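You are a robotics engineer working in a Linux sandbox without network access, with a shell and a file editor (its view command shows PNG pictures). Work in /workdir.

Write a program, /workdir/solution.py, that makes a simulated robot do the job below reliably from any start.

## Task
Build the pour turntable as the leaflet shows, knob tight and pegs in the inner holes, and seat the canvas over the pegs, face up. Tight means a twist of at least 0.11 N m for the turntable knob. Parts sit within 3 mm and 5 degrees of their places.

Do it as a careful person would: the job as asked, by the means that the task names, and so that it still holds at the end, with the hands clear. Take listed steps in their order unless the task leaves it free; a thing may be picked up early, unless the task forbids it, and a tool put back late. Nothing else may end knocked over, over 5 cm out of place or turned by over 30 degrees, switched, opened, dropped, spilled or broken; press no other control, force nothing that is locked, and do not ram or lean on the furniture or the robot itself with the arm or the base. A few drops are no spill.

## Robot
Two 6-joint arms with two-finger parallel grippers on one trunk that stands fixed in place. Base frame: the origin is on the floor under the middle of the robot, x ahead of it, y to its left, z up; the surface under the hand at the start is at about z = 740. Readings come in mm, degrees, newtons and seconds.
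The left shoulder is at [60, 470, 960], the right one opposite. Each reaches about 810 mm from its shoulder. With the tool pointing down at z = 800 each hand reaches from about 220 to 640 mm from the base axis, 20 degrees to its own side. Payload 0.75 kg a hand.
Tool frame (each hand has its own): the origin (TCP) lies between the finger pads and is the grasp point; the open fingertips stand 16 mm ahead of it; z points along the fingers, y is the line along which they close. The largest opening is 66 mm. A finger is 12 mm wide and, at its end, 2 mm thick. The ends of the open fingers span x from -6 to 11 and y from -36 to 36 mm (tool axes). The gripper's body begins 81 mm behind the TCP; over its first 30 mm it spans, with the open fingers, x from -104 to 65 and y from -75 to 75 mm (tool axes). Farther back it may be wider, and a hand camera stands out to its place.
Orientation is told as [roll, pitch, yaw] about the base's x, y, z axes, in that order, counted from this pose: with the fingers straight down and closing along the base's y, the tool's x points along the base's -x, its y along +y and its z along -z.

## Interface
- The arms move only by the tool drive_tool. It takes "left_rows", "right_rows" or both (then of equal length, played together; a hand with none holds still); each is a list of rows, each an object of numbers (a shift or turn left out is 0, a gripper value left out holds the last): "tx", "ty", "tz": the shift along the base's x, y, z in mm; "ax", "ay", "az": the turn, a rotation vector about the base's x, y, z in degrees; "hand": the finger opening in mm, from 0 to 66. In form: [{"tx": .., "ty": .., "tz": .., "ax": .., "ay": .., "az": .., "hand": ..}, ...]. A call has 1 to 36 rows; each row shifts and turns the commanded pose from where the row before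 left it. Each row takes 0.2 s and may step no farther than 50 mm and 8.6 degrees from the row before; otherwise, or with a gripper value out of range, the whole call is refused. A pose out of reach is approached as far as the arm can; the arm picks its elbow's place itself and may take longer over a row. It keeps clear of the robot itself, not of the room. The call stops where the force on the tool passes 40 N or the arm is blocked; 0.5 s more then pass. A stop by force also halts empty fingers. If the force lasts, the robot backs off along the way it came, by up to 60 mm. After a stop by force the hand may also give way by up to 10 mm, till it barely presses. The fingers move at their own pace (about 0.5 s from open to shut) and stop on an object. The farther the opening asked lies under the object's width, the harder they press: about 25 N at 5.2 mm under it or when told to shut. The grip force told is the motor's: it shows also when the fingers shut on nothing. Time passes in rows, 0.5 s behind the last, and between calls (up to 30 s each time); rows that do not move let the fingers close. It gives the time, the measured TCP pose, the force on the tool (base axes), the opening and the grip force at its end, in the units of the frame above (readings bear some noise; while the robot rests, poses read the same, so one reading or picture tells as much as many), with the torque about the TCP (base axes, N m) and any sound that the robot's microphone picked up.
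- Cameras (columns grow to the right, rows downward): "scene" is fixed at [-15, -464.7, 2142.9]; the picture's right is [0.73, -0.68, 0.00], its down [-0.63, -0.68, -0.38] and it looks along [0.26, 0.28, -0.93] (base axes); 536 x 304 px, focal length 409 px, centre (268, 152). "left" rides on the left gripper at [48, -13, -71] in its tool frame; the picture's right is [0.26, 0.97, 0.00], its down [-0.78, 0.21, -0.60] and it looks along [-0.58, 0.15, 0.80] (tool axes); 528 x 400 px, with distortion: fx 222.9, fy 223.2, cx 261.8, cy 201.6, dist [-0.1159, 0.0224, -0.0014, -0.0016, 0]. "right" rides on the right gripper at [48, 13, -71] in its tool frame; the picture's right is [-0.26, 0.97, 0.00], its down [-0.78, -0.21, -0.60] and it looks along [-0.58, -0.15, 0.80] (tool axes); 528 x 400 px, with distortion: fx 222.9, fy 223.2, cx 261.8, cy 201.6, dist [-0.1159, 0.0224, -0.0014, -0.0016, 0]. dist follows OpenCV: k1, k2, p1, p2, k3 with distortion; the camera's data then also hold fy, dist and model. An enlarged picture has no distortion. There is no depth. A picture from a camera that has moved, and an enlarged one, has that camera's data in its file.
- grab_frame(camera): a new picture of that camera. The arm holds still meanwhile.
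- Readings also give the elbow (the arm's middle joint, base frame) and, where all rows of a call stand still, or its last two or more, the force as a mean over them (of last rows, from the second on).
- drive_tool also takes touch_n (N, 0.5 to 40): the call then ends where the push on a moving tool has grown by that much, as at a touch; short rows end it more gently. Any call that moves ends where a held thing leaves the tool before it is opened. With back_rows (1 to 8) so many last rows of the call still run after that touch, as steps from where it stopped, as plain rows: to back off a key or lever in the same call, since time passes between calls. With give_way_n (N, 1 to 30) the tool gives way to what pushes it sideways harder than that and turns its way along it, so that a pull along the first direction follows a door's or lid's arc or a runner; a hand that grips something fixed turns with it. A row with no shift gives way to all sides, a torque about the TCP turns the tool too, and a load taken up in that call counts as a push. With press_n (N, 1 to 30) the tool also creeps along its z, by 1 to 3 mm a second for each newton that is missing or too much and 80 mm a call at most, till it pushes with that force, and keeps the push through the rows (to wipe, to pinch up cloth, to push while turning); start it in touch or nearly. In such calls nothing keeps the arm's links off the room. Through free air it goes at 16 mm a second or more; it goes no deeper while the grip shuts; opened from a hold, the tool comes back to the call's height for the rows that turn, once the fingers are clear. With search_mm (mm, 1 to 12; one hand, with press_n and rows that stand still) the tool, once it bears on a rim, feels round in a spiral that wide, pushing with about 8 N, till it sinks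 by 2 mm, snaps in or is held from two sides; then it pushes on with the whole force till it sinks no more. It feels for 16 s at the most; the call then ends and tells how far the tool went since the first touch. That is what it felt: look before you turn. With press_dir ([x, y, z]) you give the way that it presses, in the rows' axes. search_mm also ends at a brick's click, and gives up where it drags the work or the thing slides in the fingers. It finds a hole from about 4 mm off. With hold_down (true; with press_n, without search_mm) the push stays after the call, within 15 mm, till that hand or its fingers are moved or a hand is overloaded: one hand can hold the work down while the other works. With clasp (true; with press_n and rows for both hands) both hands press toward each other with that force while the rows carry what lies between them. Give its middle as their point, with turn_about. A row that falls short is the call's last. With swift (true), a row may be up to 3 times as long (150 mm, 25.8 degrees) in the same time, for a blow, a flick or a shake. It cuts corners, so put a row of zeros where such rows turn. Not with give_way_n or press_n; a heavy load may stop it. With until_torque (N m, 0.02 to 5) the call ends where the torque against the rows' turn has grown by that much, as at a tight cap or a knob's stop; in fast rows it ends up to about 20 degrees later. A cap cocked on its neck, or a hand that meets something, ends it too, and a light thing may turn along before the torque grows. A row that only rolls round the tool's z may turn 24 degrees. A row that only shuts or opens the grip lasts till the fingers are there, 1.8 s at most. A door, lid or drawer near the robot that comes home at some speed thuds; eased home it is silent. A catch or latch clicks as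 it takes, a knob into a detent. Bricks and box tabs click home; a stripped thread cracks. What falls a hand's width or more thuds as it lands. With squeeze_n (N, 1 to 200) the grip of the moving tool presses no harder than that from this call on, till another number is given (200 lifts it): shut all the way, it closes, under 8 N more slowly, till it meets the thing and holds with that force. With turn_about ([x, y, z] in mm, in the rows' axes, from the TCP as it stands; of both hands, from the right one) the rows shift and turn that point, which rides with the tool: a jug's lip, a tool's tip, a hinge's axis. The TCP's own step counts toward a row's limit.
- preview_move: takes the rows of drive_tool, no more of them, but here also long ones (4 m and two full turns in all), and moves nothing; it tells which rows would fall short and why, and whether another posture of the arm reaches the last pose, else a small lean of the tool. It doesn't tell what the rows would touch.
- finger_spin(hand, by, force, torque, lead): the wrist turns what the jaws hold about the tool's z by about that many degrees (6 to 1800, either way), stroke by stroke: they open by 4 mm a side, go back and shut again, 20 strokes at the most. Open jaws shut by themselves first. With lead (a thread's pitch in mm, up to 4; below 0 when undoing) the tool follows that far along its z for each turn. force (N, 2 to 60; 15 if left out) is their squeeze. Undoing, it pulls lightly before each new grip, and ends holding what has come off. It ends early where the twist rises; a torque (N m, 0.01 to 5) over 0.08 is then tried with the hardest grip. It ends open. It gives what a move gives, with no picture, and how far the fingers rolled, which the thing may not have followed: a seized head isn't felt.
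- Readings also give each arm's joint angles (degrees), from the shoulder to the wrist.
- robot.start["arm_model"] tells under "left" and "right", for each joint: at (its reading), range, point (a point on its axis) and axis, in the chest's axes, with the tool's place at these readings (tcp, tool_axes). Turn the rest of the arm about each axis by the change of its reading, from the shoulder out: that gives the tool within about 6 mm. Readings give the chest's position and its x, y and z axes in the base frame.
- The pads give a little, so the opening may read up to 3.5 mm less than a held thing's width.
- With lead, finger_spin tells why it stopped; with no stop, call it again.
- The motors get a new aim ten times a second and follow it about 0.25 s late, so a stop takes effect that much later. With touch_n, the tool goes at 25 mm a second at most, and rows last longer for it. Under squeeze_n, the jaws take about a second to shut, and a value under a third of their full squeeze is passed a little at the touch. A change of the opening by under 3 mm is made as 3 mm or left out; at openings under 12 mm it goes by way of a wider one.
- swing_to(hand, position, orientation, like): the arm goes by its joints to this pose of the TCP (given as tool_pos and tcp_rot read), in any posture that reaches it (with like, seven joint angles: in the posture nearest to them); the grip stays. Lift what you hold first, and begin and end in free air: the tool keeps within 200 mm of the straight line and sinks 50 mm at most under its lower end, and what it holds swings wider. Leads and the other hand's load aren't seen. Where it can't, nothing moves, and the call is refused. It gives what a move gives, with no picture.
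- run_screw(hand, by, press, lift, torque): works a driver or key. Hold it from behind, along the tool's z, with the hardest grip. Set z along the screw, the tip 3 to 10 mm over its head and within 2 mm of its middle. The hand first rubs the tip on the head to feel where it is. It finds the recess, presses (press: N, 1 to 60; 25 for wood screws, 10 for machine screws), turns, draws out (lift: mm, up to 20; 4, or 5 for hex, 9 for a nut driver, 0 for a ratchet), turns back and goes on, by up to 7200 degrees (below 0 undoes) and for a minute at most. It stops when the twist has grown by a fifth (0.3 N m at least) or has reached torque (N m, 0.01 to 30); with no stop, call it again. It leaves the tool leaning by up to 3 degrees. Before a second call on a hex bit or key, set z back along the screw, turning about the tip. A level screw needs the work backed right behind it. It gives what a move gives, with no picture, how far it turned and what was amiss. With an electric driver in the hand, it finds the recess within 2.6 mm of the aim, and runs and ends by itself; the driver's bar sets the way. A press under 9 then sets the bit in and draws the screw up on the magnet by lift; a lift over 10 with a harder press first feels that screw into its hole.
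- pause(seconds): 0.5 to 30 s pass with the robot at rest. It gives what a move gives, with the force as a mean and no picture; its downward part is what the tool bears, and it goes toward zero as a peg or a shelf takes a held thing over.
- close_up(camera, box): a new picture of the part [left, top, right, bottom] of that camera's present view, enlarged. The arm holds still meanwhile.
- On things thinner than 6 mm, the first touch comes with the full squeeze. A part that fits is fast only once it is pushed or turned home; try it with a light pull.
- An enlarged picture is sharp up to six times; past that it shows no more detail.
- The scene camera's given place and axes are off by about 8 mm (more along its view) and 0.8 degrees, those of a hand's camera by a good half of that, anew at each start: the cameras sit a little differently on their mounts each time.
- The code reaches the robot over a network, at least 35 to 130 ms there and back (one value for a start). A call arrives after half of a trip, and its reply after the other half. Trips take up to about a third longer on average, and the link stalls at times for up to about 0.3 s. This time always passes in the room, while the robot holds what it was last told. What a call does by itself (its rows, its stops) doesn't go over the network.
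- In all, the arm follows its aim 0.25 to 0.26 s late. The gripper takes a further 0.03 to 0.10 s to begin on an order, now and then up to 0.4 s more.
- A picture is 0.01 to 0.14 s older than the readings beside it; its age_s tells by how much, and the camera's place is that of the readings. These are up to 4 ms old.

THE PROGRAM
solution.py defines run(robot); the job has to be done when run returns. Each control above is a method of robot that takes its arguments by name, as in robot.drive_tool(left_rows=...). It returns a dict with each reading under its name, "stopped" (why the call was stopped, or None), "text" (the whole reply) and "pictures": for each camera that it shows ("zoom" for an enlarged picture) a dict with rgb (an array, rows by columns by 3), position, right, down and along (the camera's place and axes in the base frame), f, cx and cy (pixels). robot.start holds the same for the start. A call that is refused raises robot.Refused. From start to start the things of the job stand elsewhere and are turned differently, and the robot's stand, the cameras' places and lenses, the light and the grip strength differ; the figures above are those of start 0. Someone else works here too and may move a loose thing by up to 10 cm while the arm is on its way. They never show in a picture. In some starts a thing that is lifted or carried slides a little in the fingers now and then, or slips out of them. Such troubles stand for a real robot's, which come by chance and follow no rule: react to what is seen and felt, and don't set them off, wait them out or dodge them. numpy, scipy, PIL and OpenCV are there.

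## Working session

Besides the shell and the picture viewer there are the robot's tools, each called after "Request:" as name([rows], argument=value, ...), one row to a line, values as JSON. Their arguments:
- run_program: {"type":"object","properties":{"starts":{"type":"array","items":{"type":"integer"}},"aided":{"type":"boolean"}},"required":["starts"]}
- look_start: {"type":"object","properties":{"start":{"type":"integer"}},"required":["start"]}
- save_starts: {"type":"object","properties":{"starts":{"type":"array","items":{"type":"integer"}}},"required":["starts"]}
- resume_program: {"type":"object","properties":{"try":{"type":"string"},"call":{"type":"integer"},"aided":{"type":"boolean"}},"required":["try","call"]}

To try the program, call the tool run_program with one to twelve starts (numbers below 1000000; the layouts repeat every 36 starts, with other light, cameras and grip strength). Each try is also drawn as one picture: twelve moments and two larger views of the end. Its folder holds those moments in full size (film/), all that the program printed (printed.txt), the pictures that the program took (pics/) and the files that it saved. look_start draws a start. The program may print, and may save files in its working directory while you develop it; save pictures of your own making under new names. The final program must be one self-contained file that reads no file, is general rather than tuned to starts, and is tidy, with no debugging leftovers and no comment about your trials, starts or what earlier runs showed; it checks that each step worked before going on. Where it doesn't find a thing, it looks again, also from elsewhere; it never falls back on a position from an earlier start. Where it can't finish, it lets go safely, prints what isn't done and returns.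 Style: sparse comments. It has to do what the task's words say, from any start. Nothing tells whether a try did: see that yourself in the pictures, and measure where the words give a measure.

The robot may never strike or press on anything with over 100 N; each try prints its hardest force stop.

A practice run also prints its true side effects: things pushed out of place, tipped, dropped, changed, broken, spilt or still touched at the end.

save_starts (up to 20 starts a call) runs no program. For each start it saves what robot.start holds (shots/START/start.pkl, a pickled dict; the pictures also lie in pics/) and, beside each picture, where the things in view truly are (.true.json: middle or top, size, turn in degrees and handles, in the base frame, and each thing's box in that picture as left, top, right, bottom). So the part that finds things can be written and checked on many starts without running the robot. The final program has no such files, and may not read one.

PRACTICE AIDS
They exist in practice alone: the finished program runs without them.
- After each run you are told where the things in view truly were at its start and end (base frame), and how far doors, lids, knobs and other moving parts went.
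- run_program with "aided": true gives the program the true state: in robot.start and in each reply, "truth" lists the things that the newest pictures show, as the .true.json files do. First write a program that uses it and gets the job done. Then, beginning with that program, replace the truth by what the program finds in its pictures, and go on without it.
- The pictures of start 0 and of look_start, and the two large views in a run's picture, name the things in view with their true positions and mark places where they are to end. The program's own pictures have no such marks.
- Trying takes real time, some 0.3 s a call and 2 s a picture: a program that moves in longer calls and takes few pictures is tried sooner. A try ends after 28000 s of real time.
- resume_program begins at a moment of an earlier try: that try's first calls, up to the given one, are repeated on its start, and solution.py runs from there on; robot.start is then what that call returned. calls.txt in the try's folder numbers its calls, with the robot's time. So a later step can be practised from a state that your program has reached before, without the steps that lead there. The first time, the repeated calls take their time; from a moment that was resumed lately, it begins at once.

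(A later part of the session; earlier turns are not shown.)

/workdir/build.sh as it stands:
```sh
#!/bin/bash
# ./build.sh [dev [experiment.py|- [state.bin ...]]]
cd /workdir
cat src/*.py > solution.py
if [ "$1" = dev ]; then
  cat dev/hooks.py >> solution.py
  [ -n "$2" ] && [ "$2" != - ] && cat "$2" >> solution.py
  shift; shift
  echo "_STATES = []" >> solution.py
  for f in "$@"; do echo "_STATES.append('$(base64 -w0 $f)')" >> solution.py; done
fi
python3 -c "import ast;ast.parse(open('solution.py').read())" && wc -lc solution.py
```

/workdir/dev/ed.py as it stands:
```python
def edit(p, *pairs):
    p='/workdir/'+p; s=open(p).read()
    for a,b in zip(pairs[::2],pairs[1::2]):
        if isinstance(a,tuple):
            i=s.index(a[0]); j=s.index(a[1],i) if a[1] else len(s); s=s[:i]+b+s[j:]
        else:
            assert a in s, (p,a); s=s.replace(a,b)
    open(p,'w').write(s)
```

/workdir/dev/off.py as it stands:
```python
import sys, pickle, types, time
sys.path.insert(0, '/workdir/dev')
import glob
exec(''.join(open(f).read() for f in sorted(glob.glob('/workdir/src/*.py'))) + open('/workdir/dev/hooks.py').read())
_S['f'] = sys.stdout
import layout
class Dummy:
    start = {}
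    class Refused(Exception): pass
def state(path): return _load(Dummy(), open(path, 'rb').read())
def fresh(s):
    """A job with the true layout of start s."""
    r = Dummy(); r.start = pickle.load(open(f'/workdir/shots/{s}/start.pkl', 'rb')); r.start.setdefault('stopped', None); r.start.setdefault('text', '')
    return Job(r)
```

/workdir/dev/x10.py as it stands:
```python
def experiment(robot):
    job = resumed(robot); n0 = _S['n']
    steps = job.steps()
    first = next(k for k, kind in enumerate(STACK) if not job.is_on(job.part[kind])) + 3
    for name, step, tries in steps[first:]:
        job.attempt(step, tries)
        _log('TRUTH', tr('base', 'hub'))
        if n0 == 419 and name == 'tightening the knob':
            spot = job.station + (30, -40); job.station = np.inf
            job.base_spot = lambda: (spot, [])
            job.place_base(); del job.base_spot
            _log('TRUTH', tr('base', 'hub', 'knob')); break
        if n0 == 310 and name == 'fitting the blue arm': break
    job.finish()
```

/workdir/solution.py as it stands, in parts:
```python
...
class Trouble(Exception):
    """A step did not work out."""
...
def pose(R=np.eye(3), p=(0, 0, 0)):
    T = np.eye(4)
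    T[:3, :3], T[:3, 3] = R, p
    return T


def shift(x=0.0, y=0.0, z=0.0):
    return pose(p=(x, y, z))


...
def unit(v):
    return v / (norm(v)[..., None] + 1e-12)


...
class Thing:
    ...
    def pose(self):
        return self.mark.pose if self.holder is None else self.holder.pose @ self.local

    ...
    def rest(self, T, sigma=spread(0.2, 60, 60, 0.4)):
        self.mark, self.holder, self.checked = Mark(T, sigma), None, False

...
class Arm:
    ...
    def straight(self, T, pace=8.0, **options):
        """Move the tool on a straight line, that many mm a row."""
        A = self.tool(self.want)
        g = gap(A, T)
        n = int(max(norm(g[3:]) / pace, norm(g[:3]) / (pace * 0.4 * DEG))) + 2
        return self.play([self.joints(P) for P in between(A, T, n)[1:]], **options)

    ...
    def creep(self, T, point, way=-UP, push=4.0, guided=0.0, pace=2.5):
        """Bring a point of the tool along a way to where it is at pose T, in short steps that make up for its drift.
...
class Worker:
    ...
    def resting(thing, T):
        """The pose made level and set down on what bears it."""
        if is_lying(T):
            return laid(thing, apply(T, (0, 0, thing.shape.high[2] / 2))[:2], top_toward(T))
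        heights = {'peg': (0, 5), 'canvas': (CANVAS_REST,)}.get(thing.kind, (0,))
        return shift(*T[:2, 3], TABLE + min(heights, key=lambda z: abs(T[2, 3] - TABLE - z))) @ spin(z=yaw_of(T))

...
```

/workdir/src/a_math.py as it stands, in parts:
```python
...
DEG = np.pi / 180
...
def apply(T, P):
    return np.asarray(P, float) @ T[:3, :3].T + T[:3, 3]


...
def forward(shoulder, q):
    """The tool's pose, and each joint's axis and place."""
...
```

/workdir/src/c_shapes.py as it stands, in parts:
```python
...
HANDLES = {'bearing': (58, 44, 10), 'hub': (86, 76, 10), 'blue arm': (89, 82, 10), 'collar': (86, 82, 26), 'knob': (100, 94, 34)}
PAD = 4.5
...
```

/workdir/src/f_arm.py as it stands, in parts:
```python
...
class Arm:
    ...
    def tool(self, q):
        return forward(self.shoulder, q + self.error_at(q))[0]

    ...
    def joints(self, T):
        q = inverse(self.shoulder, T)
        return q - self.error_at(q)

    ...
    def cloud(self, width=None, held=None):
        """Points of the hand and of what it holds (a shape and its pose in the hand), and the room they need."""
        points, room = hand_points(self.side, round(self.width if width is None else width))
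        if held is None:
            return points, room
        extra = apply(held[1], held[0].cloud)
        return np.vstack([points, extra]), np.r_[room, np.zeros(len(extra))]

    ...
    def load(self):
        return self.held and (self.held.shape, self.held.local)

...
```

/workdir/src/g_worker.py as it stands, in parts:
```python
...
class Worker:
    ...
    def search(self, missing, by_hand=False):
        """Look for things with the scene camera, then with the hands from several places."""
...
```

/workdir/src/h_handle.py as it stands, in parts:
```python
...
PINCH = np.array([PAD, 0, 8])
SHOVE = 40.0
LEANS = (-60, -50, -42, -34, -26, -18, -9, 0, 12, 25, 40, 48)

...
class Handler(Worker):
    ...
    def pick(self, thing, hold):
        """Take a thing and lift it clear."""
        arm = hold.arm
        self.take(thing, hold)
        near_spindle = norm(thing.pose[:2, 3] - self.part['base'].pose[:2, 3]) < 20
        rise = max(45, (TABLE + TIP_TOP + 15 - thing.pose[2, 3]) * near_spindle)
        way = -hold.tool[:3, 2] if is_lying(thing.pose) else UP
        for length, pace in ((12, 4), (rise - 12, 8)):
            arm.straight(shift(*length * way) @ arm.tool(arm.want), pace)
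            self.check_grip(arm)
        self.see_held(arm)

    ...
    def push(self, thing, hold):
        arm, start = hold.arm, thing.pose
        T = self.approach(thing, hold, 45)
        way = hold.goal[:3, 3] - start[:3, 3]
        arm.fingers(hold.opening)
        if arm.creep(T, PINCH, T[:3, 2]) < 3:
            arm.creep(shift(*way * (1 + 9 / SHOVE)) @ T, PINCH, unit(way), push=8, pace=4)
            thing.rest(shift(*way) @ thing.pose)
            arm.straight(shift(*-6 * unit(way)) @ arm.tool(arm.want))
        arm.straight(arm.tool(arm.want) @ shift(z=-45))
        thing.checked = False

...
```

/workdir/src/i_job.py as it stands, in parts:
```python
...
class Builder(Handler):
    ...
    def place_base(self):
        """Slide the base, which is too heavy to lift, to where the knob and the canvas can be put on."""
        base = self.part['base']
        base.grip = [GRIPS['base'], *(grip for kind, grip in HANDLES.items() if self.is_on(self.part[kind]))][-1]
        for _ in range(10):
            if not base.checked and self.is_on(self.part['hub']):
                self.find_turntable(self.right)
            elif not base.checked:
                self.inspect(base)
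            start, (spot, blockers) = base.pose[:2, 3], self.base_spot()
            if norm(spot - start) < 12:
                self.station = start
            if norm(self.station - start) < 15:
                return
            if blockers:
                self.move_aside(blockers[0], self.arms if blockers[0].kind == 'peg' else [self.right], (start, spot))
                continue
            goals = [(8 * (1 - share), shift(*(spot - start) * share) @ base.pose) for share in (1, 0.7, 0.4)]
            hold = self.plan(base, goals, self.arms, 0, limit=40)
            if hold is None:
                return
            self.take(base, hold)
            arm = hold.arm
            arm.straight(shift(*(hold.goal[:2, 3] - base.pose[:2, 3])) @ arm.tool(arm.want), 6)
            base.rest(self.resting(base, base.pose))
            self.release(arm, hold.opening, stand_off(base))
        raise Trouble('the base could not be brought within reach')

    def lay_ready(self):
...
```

```bash
cd /workdir && cat > /tmp/t5.py <<'E'
exec(open('/workdir/dev/off.py').read())
job = state(sorted(glob.glob('/workdir/runs/040_start8/state*'))[1]); arm = job.right
for n, side, cmd, q, want, F, clock, held in pickle.load(open('/workdir/runs/040_start8/joints.pkl', 'rb')):
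    if 259 <= n <= 278 and side == -1:
        T = arm.tool(q); pts, room = arm.cloud(40); Q = apply(T, pts)
        print(n, apply(T, (PAD, 0, 16)), apply(forward(arm.shoulder, cmd)[0], (PAD, 0, 16)), F, (q - cmd) / DEG, round(Q[room > 4, 2].min()))
E
python3 /tmp/t5.py; awk '$1>=588 && $1<=650' runs/041_start41/log.txt | grep -v plan | cut -c1-150; grep -n "^6[0-1][0-9]\b" runs/041_start41/calls.txt | head -0
```

```text
259 [ 183.4 -384.6  747.3] [ 183.5 -384.   744.4] [ 3.5 -0.4  2.2] [-0.3 -0.1 -0.4 -0.2  0.2  0. ] 761
260 [ 182.2 -384.3  746.4] [ 182.6 -383.9  743.5] [ 3.4 -0.1  2. ] [-0.2 -0.2 -0.3 -0.1  0.   0.1] 760
261 [ 181.  -385.4  747.6] [ 186.6 -384.3  745.9] [-2.7  0.3  1.4] [-0.   0.1  0.3  0.1 -0.4 -0.2] 760
262 [ 184.  -385.4  747.9] [ 190.8 -383.9  745.3] [-4.7 -0.4  3.6] [ 0.  -0.   0.5  0.  -0.2 -0.2] 760
263 [ 187.  -385.2  748.2] [ 195.  -383.9  744.6] [-5.6 -0.4  4.1] [ 0.1  0.1  0.4 -0.   0.3 -0.3] 760
264 [ 188.2 -385.4  748.1] [ 199.2 -384.1  743.9] [-7.8 -1.3  7.7] [ 0.3 -0.2  1.   0.1  0.2 -0.4] 760
265 [ 194.2 -385.5  748.3] [ 203.3 -384.4  743.3] [-7.1  0.6  9. ] [ 0.2 -0.3  0.7 -0.   0.4 -0.2] 761
266 [ 196.4 -385.5  748.5] [ 207.5 -384.8  742.7] [-9.9 -1.7 12.4] [ 0.3 -0.3  0.8  0.1  0.8 -0.2] 760
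267 [ 198.4 -386.   748.6] [ 211.5 -385.3  742.1] [-9.4 -0.7 29.9] [ 0.4 -0.3  0.9  0.2  1.1 -0.2] 759
268 [ 201.4 -385.9  748.6] [ 215.7 -385.7  741.4] [-13.4  -1.   24.8] [ 0.6 -0.4  1.1  0.2  1.1 -0.1] 760
269 [ 205.7 -385.9  748.3] [ 219.8 -386.1  740.8] [-13.2  -1.1  24.4] [ 0.6 -0.6  1.2  0.4  1.1  0. ] 760
270 [ 209.2 -386.   748.6] [ 224.  -386.9  740.3] [-13.6  -0.5  29.1] [ 0.6 -0.5  1.   0.4  1.5  0.1] 760
271 [ 213.3 -386.1  748.3] [ 228.1 -387.7  739.5] [-14.9   0.1  31.8] [ 0.7 -0.5  1.   0.6  1.7  0.2] 759
272 [ 218.2 -386.6  748.5] [ 232.1 -388.6  739. ] [-10.5   3.8  27.5] [ 0.6 -0.7  0.9  0.6  1.8  0.5] 760
273 [ 223.2 -387.   748.2] [ 236.2 -389.4  738.3] [-13.1   0.4  33.5] [ 0.4 -0.9  1.   0.9  1.7  0.8] 761
274 [ 224.8 -387.6  748.3] [ 240.1 -390.2  737.7] [-15.1   1.7  34.3] [ 0.6 -1.   1.3  1.   1.8  1. ] 760
275 [ 229.  -388.7  748.2] [ 244.2 -391.   737.2] [-17.    0.   34.8] [ 0.5 -1.1  1.3  0.9  1.7  1. ] 761
276 [ 228.8 -388.6  748.6] [ 246.3 -391.3  736.6] [-1.2 -0.1  1.1] [ 0.6 -1.2  1.5  1.1  2.1  1.1] 760
277 [ 228.3 -388.9  749.3] [ 232.4 -386.   751.5] [ 5.5  1.1 -5.9] [-0.3  1.4 -0.5 -0.3  0.1  0.2] 763
278 [ 250.7 -390.4  783.3] [ 260.2 -389.3  786.7] [-1.7  0.3 -4.4] [ 0.2  1.4  0.4  0.1 -0.3 -0.1] 796
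 588  see r blue arm share 0.85 n 233 d 233 off 2.9 err [ 2.1  1.8 -1. ] yaw -0.6 tilt 0.7/0
 588 TRUTH [([431.0, -80.0, 790.0], 90.0, 0), ([431.0, -80.0, 797.0], -147.0, 0)]
 590 see r base share 0.96 n 87 d 220 off 1.1 err [ 3.1  1.  -0.1] tilt 0.3/0
 590 learn base [434.1 -79.3 740. ] err [ 3.1  0.8 -0. ] tilt 0.0/0
 601 creep -> -1.2 n 9 entry: lat 1.5 1.1 1.4 ang 0.3 F0 2.0 after: maxlat 1.4 maxFxy 2.3 maxF 0.0 end F 1.7 1.9 0.6
 602 take width 32.8
 608 see r blue arm share 0.86 n 230 d 235 off 3.2 err [2.  1.9 0.1] yaw 0.0 tilt 1.0/0
 610 see r base share 0.97 n 86 d 222 off 0.6 err [ 2.5  1.7 -0.1] tilt 0.2/0
 610 learn base [ 445.5 -104.5  740. ] err [ 2.5  1.5 -0. ] tilt 0.0/0
 621 creep -> 0.3 n 9 entry: lat 0.3 0.5 0.4 ang 0.3 F0 2.5 after: maxlat 0.4 maxFxy 2.1 maxF 0.0 end F 2.4 2.9 2.7
 622 take width 33.0
 628 see r blue arm share 0.86 n 224 d 236 off 0.6 err [2.6 1.9 0.1] yaw -0.1 tilt 0.9/0
 630 see r base share 0.97 n 86 d 220 off 0.4 err [ 3.   1.9 -0. ] tilt 0.3/0
 630 learn base [ 445.1 -105.4  740. ] err [ 3.1  1.6 -0. ] tilt 0.0/0
 642 creep -> -1.0 n 10 entry: lat 0.7 0.1 0.2 ang 0.1 F0 2.0 after: maxlat 0.2 maxFxy 2.4 maxF 0.0 end F 2.4 2.7 1.3
 643 take width 33.0
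 649 see r blue arm share 0.87 n 224 d 236 off 1.3 err [2.6 1.2 0.1] yaw -0.8 tilt 1.0/0
```

```bash
cd /workdir && python3 - <<'E'
exec(open('/workdir/dev/ed.py').read())
edit('src/h_handle.py', """            arm.creep(shift(*way * (1 + 9 / SHOVE)) @ T, PINCH, unit(way), push=8, pace=4)
            thing.rest(shift(*way) @ thing.pose)
            arm.straight(shift(*-6 * unit(way)) @ arm.tool(arm.want))
""", """            arm.straight(shift(*way + FLEX * unit(way)) @ arm.tool(arm.want), 4)
            thing.rest(shift(*way) @ thing.pose)
            arm.straight(shift(*-FLEX * unit(way)) @ arm.tool(arm.want))
""", "SHOVE = 40.0\n", "# The length of a push, and how far the hand falls behind when it pushes or drags.\nSHOVE, FLEX = 40.0, 12.0\n")
edit('src/i_job.py', """            arm = hold.arm
            arm.straight(shift(*(hold.goal[:2, 3] - base.pose[:2, 3])) @ arm.tool(arm.want), 6)
            base.rest(self.resting(base, base.pose))
""", """            arm, way = hold.arm, hold.goal[:2, 3] - base.pose[:2, 3]
            for leg in (way + FLEX * unit(way), -FLEX * unit(way)):
                arm.straight(shift(*leg) @ arm.tool(arm.want), 6)
            base.rest(self.resting(base, base.pose))
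""", """        raise Trouble('the base could not be brought within reach')
""", """        self.station = base.pose[:2, 3]
        raise Trouble('the base could not be brought within reach')
""")
E
sed -i 's/job.base_spot = lambda: (spot, \[\])/Job.base_spot = lambda s: (spot, [])/; s/job.place_base(); del job.base_spot/job.place_base()/' dev/x10.py
sed -i "s/        if n0 == 310 and name/        if n0 in (215, 310) and name/" dev/x10.py
./build.sh dev dev/x10.py runs/037_start8/state_0215.bin runs/037_start93/state_0509.bin runs/037_start41/state_0310.bin; sed -i 's/if n0 == 419 and/if n0 == 509 and/' solution.py; awk '$1>=350 && $1<=392' runs/040_start8/log.txt | cut -c1-190
```

```text
  2444 310661 solution.py
 352  creep -> 0.1 n 9 entry: lat 1.9 0.9 1.0 ang 0.3 F0 3.1 after: maxlat 1.0 maxFxy 5.1 maxF 0.0 end F 2.5 3.6 4.3
 353  take width 19.3
 356  see r silver arm share 0.76 n 80 d 132 off 0.7 FAILED
 357  see r silver arm share 0.80 n 79 d 133 off 1.6 err [-4.1 -1.3 -0.5] yaw 0.5 tilt 2.5/0 moved [-1.8 -2.2  0.4  1.6 -0.   0.1]
 359  see r blue arm share 0.87 n 213 d 173 off 2.1 err [-1.5 -1.   0.1] yaw 0.2 tilt 1.2/0
 361  see r silver arm share 0.76 n 77 d 133 off 0.3 FAILED
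 362  see r silver arm share 0.79 n 77 d 133 off 0.3 err [-1.7 -1.6  0.4] yaw -0.0 tilt 2.1/3 moved [-0.6  1.3 -0.2 -0.3  0.   0.1]
 384  creep -> 8.7 n 22 entry: lat 0.6 0.8 0.7 ang 0.4 F0 0.6 after: maxlat 0.9 maxFxy 2.9 maxF 4.9 end F 1.4 4.2 6.7
 387  rub True (0.0,0.4,-0.8|8) (-0.7,-1.0,-1.3|1) (-0.6,-0.9,-1.3|4)
 389  creep -> 7.2 n 2 entry: lat 0.1 ang 0.4 F0 5.4 after: maxlat 0.6 maxFxy 3.0 maxF 0.0 end F 5.4 7.8
 390  rub True (0.3,0.5,-4.9|6)
 391  creep -> 2.1 n 1 entry: lat 0.1 ang 0.3 F0 8.7 after: maxlat 0.1 maxFxy 1.1 maxF 0.0 end F 8.7
```

Request:
resume_program(try="runs/037_start8", call=215, aided=true)

```text
start 8: the program ran to its end; ended at 474 s after 156 calls; force stops 0; side effects: none; picture: runs/042_start8/film.png
truly, at the start (base frame, mm): turntable base middle [507.0, -11.0, 790.0], turned -78.0 degrees; thrust bearing middle [412.0, -165.0, 746.0], turned -25.0 degrees; turntable hub middle [323.0, -325.0, 756.0], turned -87.0 degrees; blue turntable arm middle [220.0, -387.0, 746.0], turned -96.0 degrees; silver turntable arm middle [479.0, -507.0, 746.0], turned 159.0 degrees; brass collar middle [329.0, -69.0, 746.0], turned -90.0 degrees; canvas peg middle [256.0, 412.0, 762.0], turned -47.0 degrees; canvas peg middle [235.0, 285.0, 767.0], turned -90.0 degrees; canvas peg middle [235.0, 235.0, 767.0], turned -90.0 degrees; canvas peg middle [362.0, 118.0, 762.0], turned -161.0 degrees; class canvas middle [415.0, 260.0, 793.0], turned -90.0 degrees; turntable knob middle [271.0, -176.0, 747.0], turned -130.0 degrees
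truly, at the end (base frame, mm): turntable base middle [437.0, -92.0, 790.0], turned -58.0 degrees; turntable hub middle [438.0, -92.0, 797.0], turned -119.0 degrees; blue turntable arm middle [438.0, -92.0, 813.0], turned -30.0 degrees; silver turntable arm middle [479.0, -507.0, 746.0], turned 159.0 degrees; brass collar middle [329.0, -69.0, 746.0], turned -90.0 degrees; canvas peg middle [256.0, 412.0, 762.0], turned -47.0 degrees; canvas peg middle [235.0, 285.0, 767.0], turned -90.0 degrees; canvas peg middle [235.0, 235.0, 767.0], turned -90.0 degrees; canvas peg middle [362.0, 118.0, 762.0], turned -161.0 degrees; class canvas middle [415.0, 260.0, 793.0], turned -90.0 degrees; turntable knob middle [271.0, -176.0, 747.0], turned -130.0 degrees
```

Request:
resume_program(try="runs/037_start93", call=509, aided=true)

```text
start 93: the program ran to its end; ended at 932 s after 145 calls; force stops 0; side effects: none; picture: runs/043_start93/film.png
truly, at the start (base frame, mm): turntable base middle [557.0, -82.0, 790.0], turned 91.0 degrees; thrust bearing middle [494.0, -532.0, 746.0], turned 70.0 degrees; turntable hub middle [545.0, -308.0, 756.0], turned -76.0 degrees; blue turntable arm middle [311.0, -428.0, 746.0], turned -89.0 degrees; silver turntable arm middle [350.0, -439.0, 746.0], turned -89.0 degrees; brass collar middle [258.0, -463.0, 746.0], turned -159.0 degrees; canvas peg middle [322.0, 336.0, 762.0], turned -178.0 degrees; canvas peg middle [346.0, 176.0, 751.0], turned 91.0 degrees; canvas peg middle [285.0, 135.0, 767.0], turned -90.0 degrees; canvas peg middle [352.0, -149.0, 762.0], turned 73.0 degrees; class canvas middle [465.0, 160.0, 793.0], turned -90.0 degrees; turntable knob middle [557.0, -538.0, 747.0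], turned -116.0 degrees; turntable leaflet middle [800.0, -220.0, 873.0], turned -84.0 degrees
truly, at the end (base frame, mm): turntable base middle [493.0, -161.0, 790.0], turned 47.0 degrees; turntable hub middle [492.0, -161.0, 797.0], turned -101.0 degrees; blue turntable arm middle [493.0, -161.0, 813.0], turned 169.0 degrees; silver turntable arm middle [493.0, -161.0, 813.0], turned -102.0 degrees; brass collar middle [493.0, -161.0, 825.0], turned 96.0 degrees; canvas peg middle [322.0, 336.0, 762.0], turned -178.0 degrees; canvas peg middle [346.0, 176.0, 751.0], turned 91.0 degrees; canvas peg middle [285.0, 135.0, 767.0], turned -90.0 degrees; canvas peg middle [352.0, -149.0, 762.0], turned 73.0 degrees; class canvas middle [465.0, 160.0, 793.0], turned -90.0 degrees; turntable knob middle [493.0, -161.0, 839.0], turned 39.0 degrees
```

Request:
resume_program(try="runs/037_start41", call=310, aided=true)

```text
start 41: the program ran to its end; ended at 477 s after 75 calls; force stops 0; side effects: none; picture: runs/044_start41/film.png
truly, at the start (base frame, mm): turntable base middle [450.0, -9.0, 790.0], turned 76.0 degrees; thrust bearing middle [371.0, -388.0, 746.0], turned -156.0 degrees; turntable hub middle [649.0, -225.0, 756.0], turned 166.0 degrees; blue turntable arm middle [468.0, -496.0, 746.0], turned -174.0 degrees; silver turntable arm middle [447.0, -228.0, 746.0], turned 32.0 degrees; brass collar middle [296.0, -171.0, 746.0], turned -177.0 degrees; canvas peg middle [304.0, 430.0, 762.0], turned -62.0 degrees; canvas peg middle [379.0, 286.0, 762.0], turned 64.0 degrees; canvas peg middle [335.0, 285.0, 767.0], turned -90.0 degrees; canvas peg middle [384.0, 175.0, 762.0], turned -114.0 degrees; class canvas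 middle [515.0, 310.0, 793.0], turned -90.0 degrees; turntable knob middle [671.0, -387.0, 747.0], turned 138.0 degrees
truly, at the end (base frame, mm): turntable base middle [419.0, -85.0, 790.0], turned 93.0 degrees; turntable hub middle [419.0, -85.0, 797.0], turned -144.0 degrees; blue turntable arm middle [418.0, -85.0, 813.0], turned -145.0 degrees; silver turntable arm middle [447.0, -228.0, 746.0], turned 32.0 degrees; brass collar middle [296.0, -171.0, 746.0], turned -177.0 degrees; canvas peg middle [304.0, 430.0, 762.0], turned -62.0 degrees; canvas peg middle [379.0, 286.0, 762.0], turned 64.0 degrees; canvas peg middle [335.0, 285.0, 767.0], turned -90.0 degrees; canvas peg middle [384.0, 175.0, 762.0], turned -114.0 degrees; class canvas middle [515.0, 310.0, 793.0], turned -90.0 degrees; turntable knob middle [564.0, -393.0, 747.0], turned 136.0 degrees
```

```bash
cd /workdir && for r in 042 043 044; do dev/S $r; grep -E "TRUTH|base_spot|plan base|push |learn blue" runs/$r*/log.txt | cut -c1-160 | head -12; done
```

```text
== 042_start8  371 END t=474 real=241 in calls 230
 238  move_aside blue arm
 302  rub True (0.2,1.1,-1.3|6)
 308  rub True (0.9,0.8,-0.5|7) (0.0,-0.5,-0.8|4) (-0.2,-0.8,-0.8|4) (0.2,-0.7,-0.7|3) (0.5,-0.7,-1.3|6)
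 314  rub True (1.4,2.5,-0.6|7) (0.7,1.7,-0.7|4) (-1.0,1.1,-1.0|3) (-1.1,0.8,-1.2|5) (-1.0,0.6,-2.5|6)
 324  rub True (0.2,0.1,-0.1|6) (0.2,0.2,-0.2|3) (-0.1,-0.1,-0.3|4) (0.1,-0.1,-0.3|5) (0.2,-0.1,-0.3|4) (0.2,0.2,-0.3|5) (0.9,1.7,
 331  rub True (0.0,-0.1,-0.5|7) (-0.7,-1.4,-3.7|1)
 333  see r blue arm share 0.62 n 89 d 139 off 0.3 FAILED
 354  rub True (0.3,0.2,-6.3|2)
 215  base_spot [444.1 -56.5] -> [440. -90.] []
 215  plan base right cost 2.6 lean 0 open 28 q [47. 52. 51. -0. 76. 73.] -> [440. -90. 740.] q [45. 45. 64. -0. 70. 71.]
 236  base_spot [435.3 -92.7] -> [435.3 -92.7] []
 238   learn blue arm [ 216.2 -387.2  740.1] err [-3.8 -0.2  0.1] yaw 0.3 tilt 0.0/0
 238   push blue arm 8.6 [ 256.  -391.2  740.1]
 240    learn blue arm [ 216.1 -387.6  740.2] err [-3.9 -0.6  0.2] yaw 0.2 tilt 0.0/0
 267   learn blue arm [ 256.9 -392.1  740.2] err [-2.1 -2.1  0.2] yaw -0.2 tilt 0.1/0
 269  learn blue arm [ 256.1 -389.8  739.7] err [-2.9  0.2 -0.3] yaw -0.2 tilt 0.1/0
 370 TRUTH [([437.0, -92.0, 790.0], -58.0, 0), ([438.0, -92.0, 797.0], -119.0, 0)]
== 043_start93  654 END t=932 real=516 in calls 507
 509  base_spot [ 576.2 -122.8] -> [ 464. -114.] []
 509  plan base right cost 7.7 lean 26 open 44 q [ 30.  51.  56.  16.  59. -57.] -> [ 464. -114.  740.] q [ 38.  33.  90.  19.  42. -58.]
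 530  base_spot [ 468.3 -114.8] -> [ 468.3 -114.8] []
 631 TRUTH [([464.0, -120.0, 790.0], 47.0, 0), ([464.0, -120.0, 797.0], -100.0, 0)]
 631 plan base right cost 1.3 lean 0 open 52 q [43. 46. 60. -6. 76. -5.] -> [ 498. -155.  740.] q [ 38.  45.  60.  -6.  76. -10.]
 653 TRUTH [([493.0, -161.0, 790.0], 47.0, 0), ([492.0, -161.0, 797.0], -101.0, 0), ([493.0, -161.0, 839.0], 39.0, 0)]
== 044_start41  385 END t=477 real=93 in calls 86
 310  base_spot [495.9 -62. ] -> [424. -82.] []
 310  plan base right cost 2.8 lean 26 open 28 q [ 49.  43.  73. -24.  43.  45.] -> [424. -82. 740.] q [ 54.  32.  93. -30.  36.  56.]
 331  base_spot [421.  -82.2] -> [421.  -82.2] []
 333   learn blue arm [ 467.7 -496.3  740.3] err [-0.3 -0.3  0.3] yaw 0.0 tilt 0.1/0
 335  learn blue arm [ 466.5 -496.6  740. ] err [-1.6 -0.6  0. ] yaw -0.0 tilt 0.1/0
 384 TRUTH [([419.0, -85.0, 790.0], 93.0, 0), ([419.0, -85.0, 797.0], -144.0, 0)]
```

```bash
cd /workdir && awk '$1>=266 && $1<=371' runs/042_start8/log.txt | cut -c1-200
```

```text
 267   see r blue arm share 0.90 n 291 d 226 off 1.1 err [-2.2 -2.  -0.1] yaw -0.2 tilt 0.2/0
 267   learn blue arm [ 256.9 -392.1  740.2] err [-2.1 -2.1  0.2] yaw -0.2 tilt 0.1/0
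 267  plan blue arm right cost 5.2 lean 42 open 38 q [ 49.  31. 125. -26.  61. 162.] -> [435. -93. 807.] q [ 64.  45.  76. -46.  68. 110.]
 269  see r blue arm share 0.86 n 251 d 173 off 2.8 err [-2.6  0.3 -1.2] yaw -0.1 tilt 0.6/0
 269  learn blue arm [ 256.1 -389.8  739.7] err [-2.9  0.2 -0.3] yaw -0.2 tilt 0.1/0
 281  creep -> 0.1 n 10 entry: lat 0.3 0.7 0.7 ang 0.2 F0 3.5 after: maxlat 0.7 maxFxy 1.7 maxF 0.0 end F 3.0 3.7 4.2
 282  take width 19.3
 285  see r blue arm share 0.84 n 97 d 139 off 2.0 err [-3.1 -0.5 -0.2] yaw 0.4 tilt 0.5/0 moved [ 0.2  0.1 -0.3 -2.   0.1 -0.2]
 287  see r hub share 0.82 n 181 d 191 off 0.6 err [-2.5 -0.3 -0.2] yaw 0.3 tilt 0.0/0
 289  see r blue arm share 0.88 n 97 d 139 off 0.1 err [-1.5 -1.8 -0.2] yaw -0.4 tilt 0.7/1 moved [-0.   0.  -0.   0.1  0.   0. ]
 301  creep -> 35.6 n 12 entry: lat 2.3 2.7 2.8 ang 1.0 F0 0.2 after: maxlat 2.8 maxFxy 3.6 maxF 0.0 end F 2.6 4.3 5.5
 302  rub True (0.2,1.1,-1.3|6)
 303  creep -> 32.0 n 1 entry: lat 0.5 ang 0.9 F0 6.7 after: maxlat 0.5 maxFxy 9.1 maxF 0.0 end F 6.7
 308  rub True (0.9,0.8,-0.5|7) (0.0,-0.5,-0.8|4) (-0.2,-0.8,-0.8|4) (0.2,-0.7,-0.7|3) (0.5,-0.7,-1.3|6)
 309  creep -> 30.7 n 1 entry: lat 0.1 ang 0.6 F0 5.9 after: maxlat 0.1 maxFxy 4.6 maxF 0.0 end F 5.9
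 314  rub True (1.4,2.5,-0.6|7) (0.7,1.7,-0.7|4) (-1.0,1.1,-1.0|3) (-1.1,0.8,-1.2|5) (-1.0,0.6,-2.5|6)
 315  creep -> 28.2 n 1 entry: lat 0.0 ang 0.6 F0 5.1 after: maxlat 0.0 maxFxy 9.3 maxF 0.0 end F 5.1
 324  rub True (0.2,0.1,-0.1|6) (0.2,0.2,-0.2|3) (-0.1,-0.1,-0.3|4) (0.1,-0.1,-0.3|5) (0.2,-0.1,-0.3|4) (0.2,0.2,-0.3|5) (0.9,1.7,-0.2|6) (-1.0,0.2,-1.0|2) (-2.1,-0.9,-3.3|2)
 329  creep -> 19.5 n 5 entry: lat 0.8 ang 0.3 F0 1.6 after: maxlat 1.4 maxFxy 4.3 maxF 3.1 end F 3.1 3.5 6.0
 331  rub True (0.0,-0.1,-0.5|7) (-0.7,-1.4,-3.7|1)
 333  see r blue arm share 0.62 n 89 d 139 off 0.3 FAILED
 334  see r blue arm share 0.82 n 84 d 137 off 1.1 err [-1.5 -1.6  0.1] yaw 0.1 tilt 14.1/14 moved [ 1.7 13.6  0.2 -0.6  0.   8.1]
 336  see r hub share 0.86 n 112 d 188 off 0.5 err [-2.3 -0.6  0.1] yaw -0.6 tilt 0.3/0
 338  see r blue arm share 0.82 n 84 d 138 off 0.5 err [-0.9 -1.6 -0.7] yaw -0.3 tilt 1.0/1 moved [ 0.1 -0.1 -0.1 -0.5  0.2 -0. ]
 353  creep -> 26.4 n 15 entry: lat 2.6 0.9 0.2 ang 0.5 F0 0.6 after: maxlat 1.2 maxFxy 2.6 maxF 1.5 end F 1.5 3.4 6.3
 354  rub True (0.3,0.2,-6.3|2)
 363  creep -> 2.3 n 9 entry: lat 0.3 ang 0.2 F0 1.6 after: maxlat 0.7 maxFxy 2.7 maxF 2.3 end F 1.9 2.1 6.9
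 370  see r blue arm share 0.91 n 223 d 182 off 1.4 err [-1.4 -0.8  0.4] yaw 0.1 tilt 0.7/0
 370 TRUTH [([437.0, -92.0, 790.0], -58.0, 0), ([438.0, -92.0, 797.0], -119.0, 0)]
 371 END t=474 real=241 in calls 230
```

```bash
cd /workdir && cat > /tmp/t6.py <<'E'
import re, glob, numpy as np
rows = []
for f in sorted(glob.glob('/workdir/runs/03[57]_*/log.txt') + glob.glob('/workdir/runs/04*/log.txt')):
    L = open(f).read().split('\n')
    for i, l in enumerate(L):
        m = re.search(r'creep -> (\S+) n (\d+) entry: lat ([\d. ]+) ang', l)
        if m and 'moved' in L[i - 1]:
            kind = re.search(r'see . (\w+ ?a?r?m?) ', L[i - 1])[1].strip()
            rows.append((kind, float(m[3].split()[-1]), 'rub' in L[i + 1]))
for k in sorted({r[0] for r in rows}):
    a = np.array([r[1:] for r in rows if r[0] == k], float)
    print(k, len(a), 'lat pct', np.percentile(a[:, 0], (50, 80, 95)).round(1), 'rub', int(a[:, 1].sum()), 'rub|lat>1.2', int(a[a[:, 0] > 1.2, 1].sum()), '/', (a[:, 0] > 1.2).sum())
E
python3 /tmp/t6.py
```

```text
bearing 36 lat pct [0.8 1.2 1.8] rub 7 rub|lat>1.2 2 / 7
blue arm 22 lat pct [0.6 1.3 2.1] rub 7 rub|lat>1.2 2 / 5
collar 19 lat pct [0.8 1.1 1.6] rub 5 rub|lat>1.2 1 / 3
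hub 20 lat pct [0.6 1.1 1.3] rub 10 rub|lat>1.2 1 / 2
knob 106 lat pct [0.9 1.4 2.1] rub 12 rub|lat>1.2 5 / 27
peg 64 lat pct [0.8 1.2 1.8] rub 12 rub|lat>1.2 4 / 12
silver arm 19 lat pct [1.  1.1 1.5] rub 11 rub|lat>1.2 2 / 3
```

```bash
cd /workdir && ./build.sh dev - && python3 -c "
import ast;ast.parse(open('solution.py').read())"
```

```text
  2427 124233 solution.py
```

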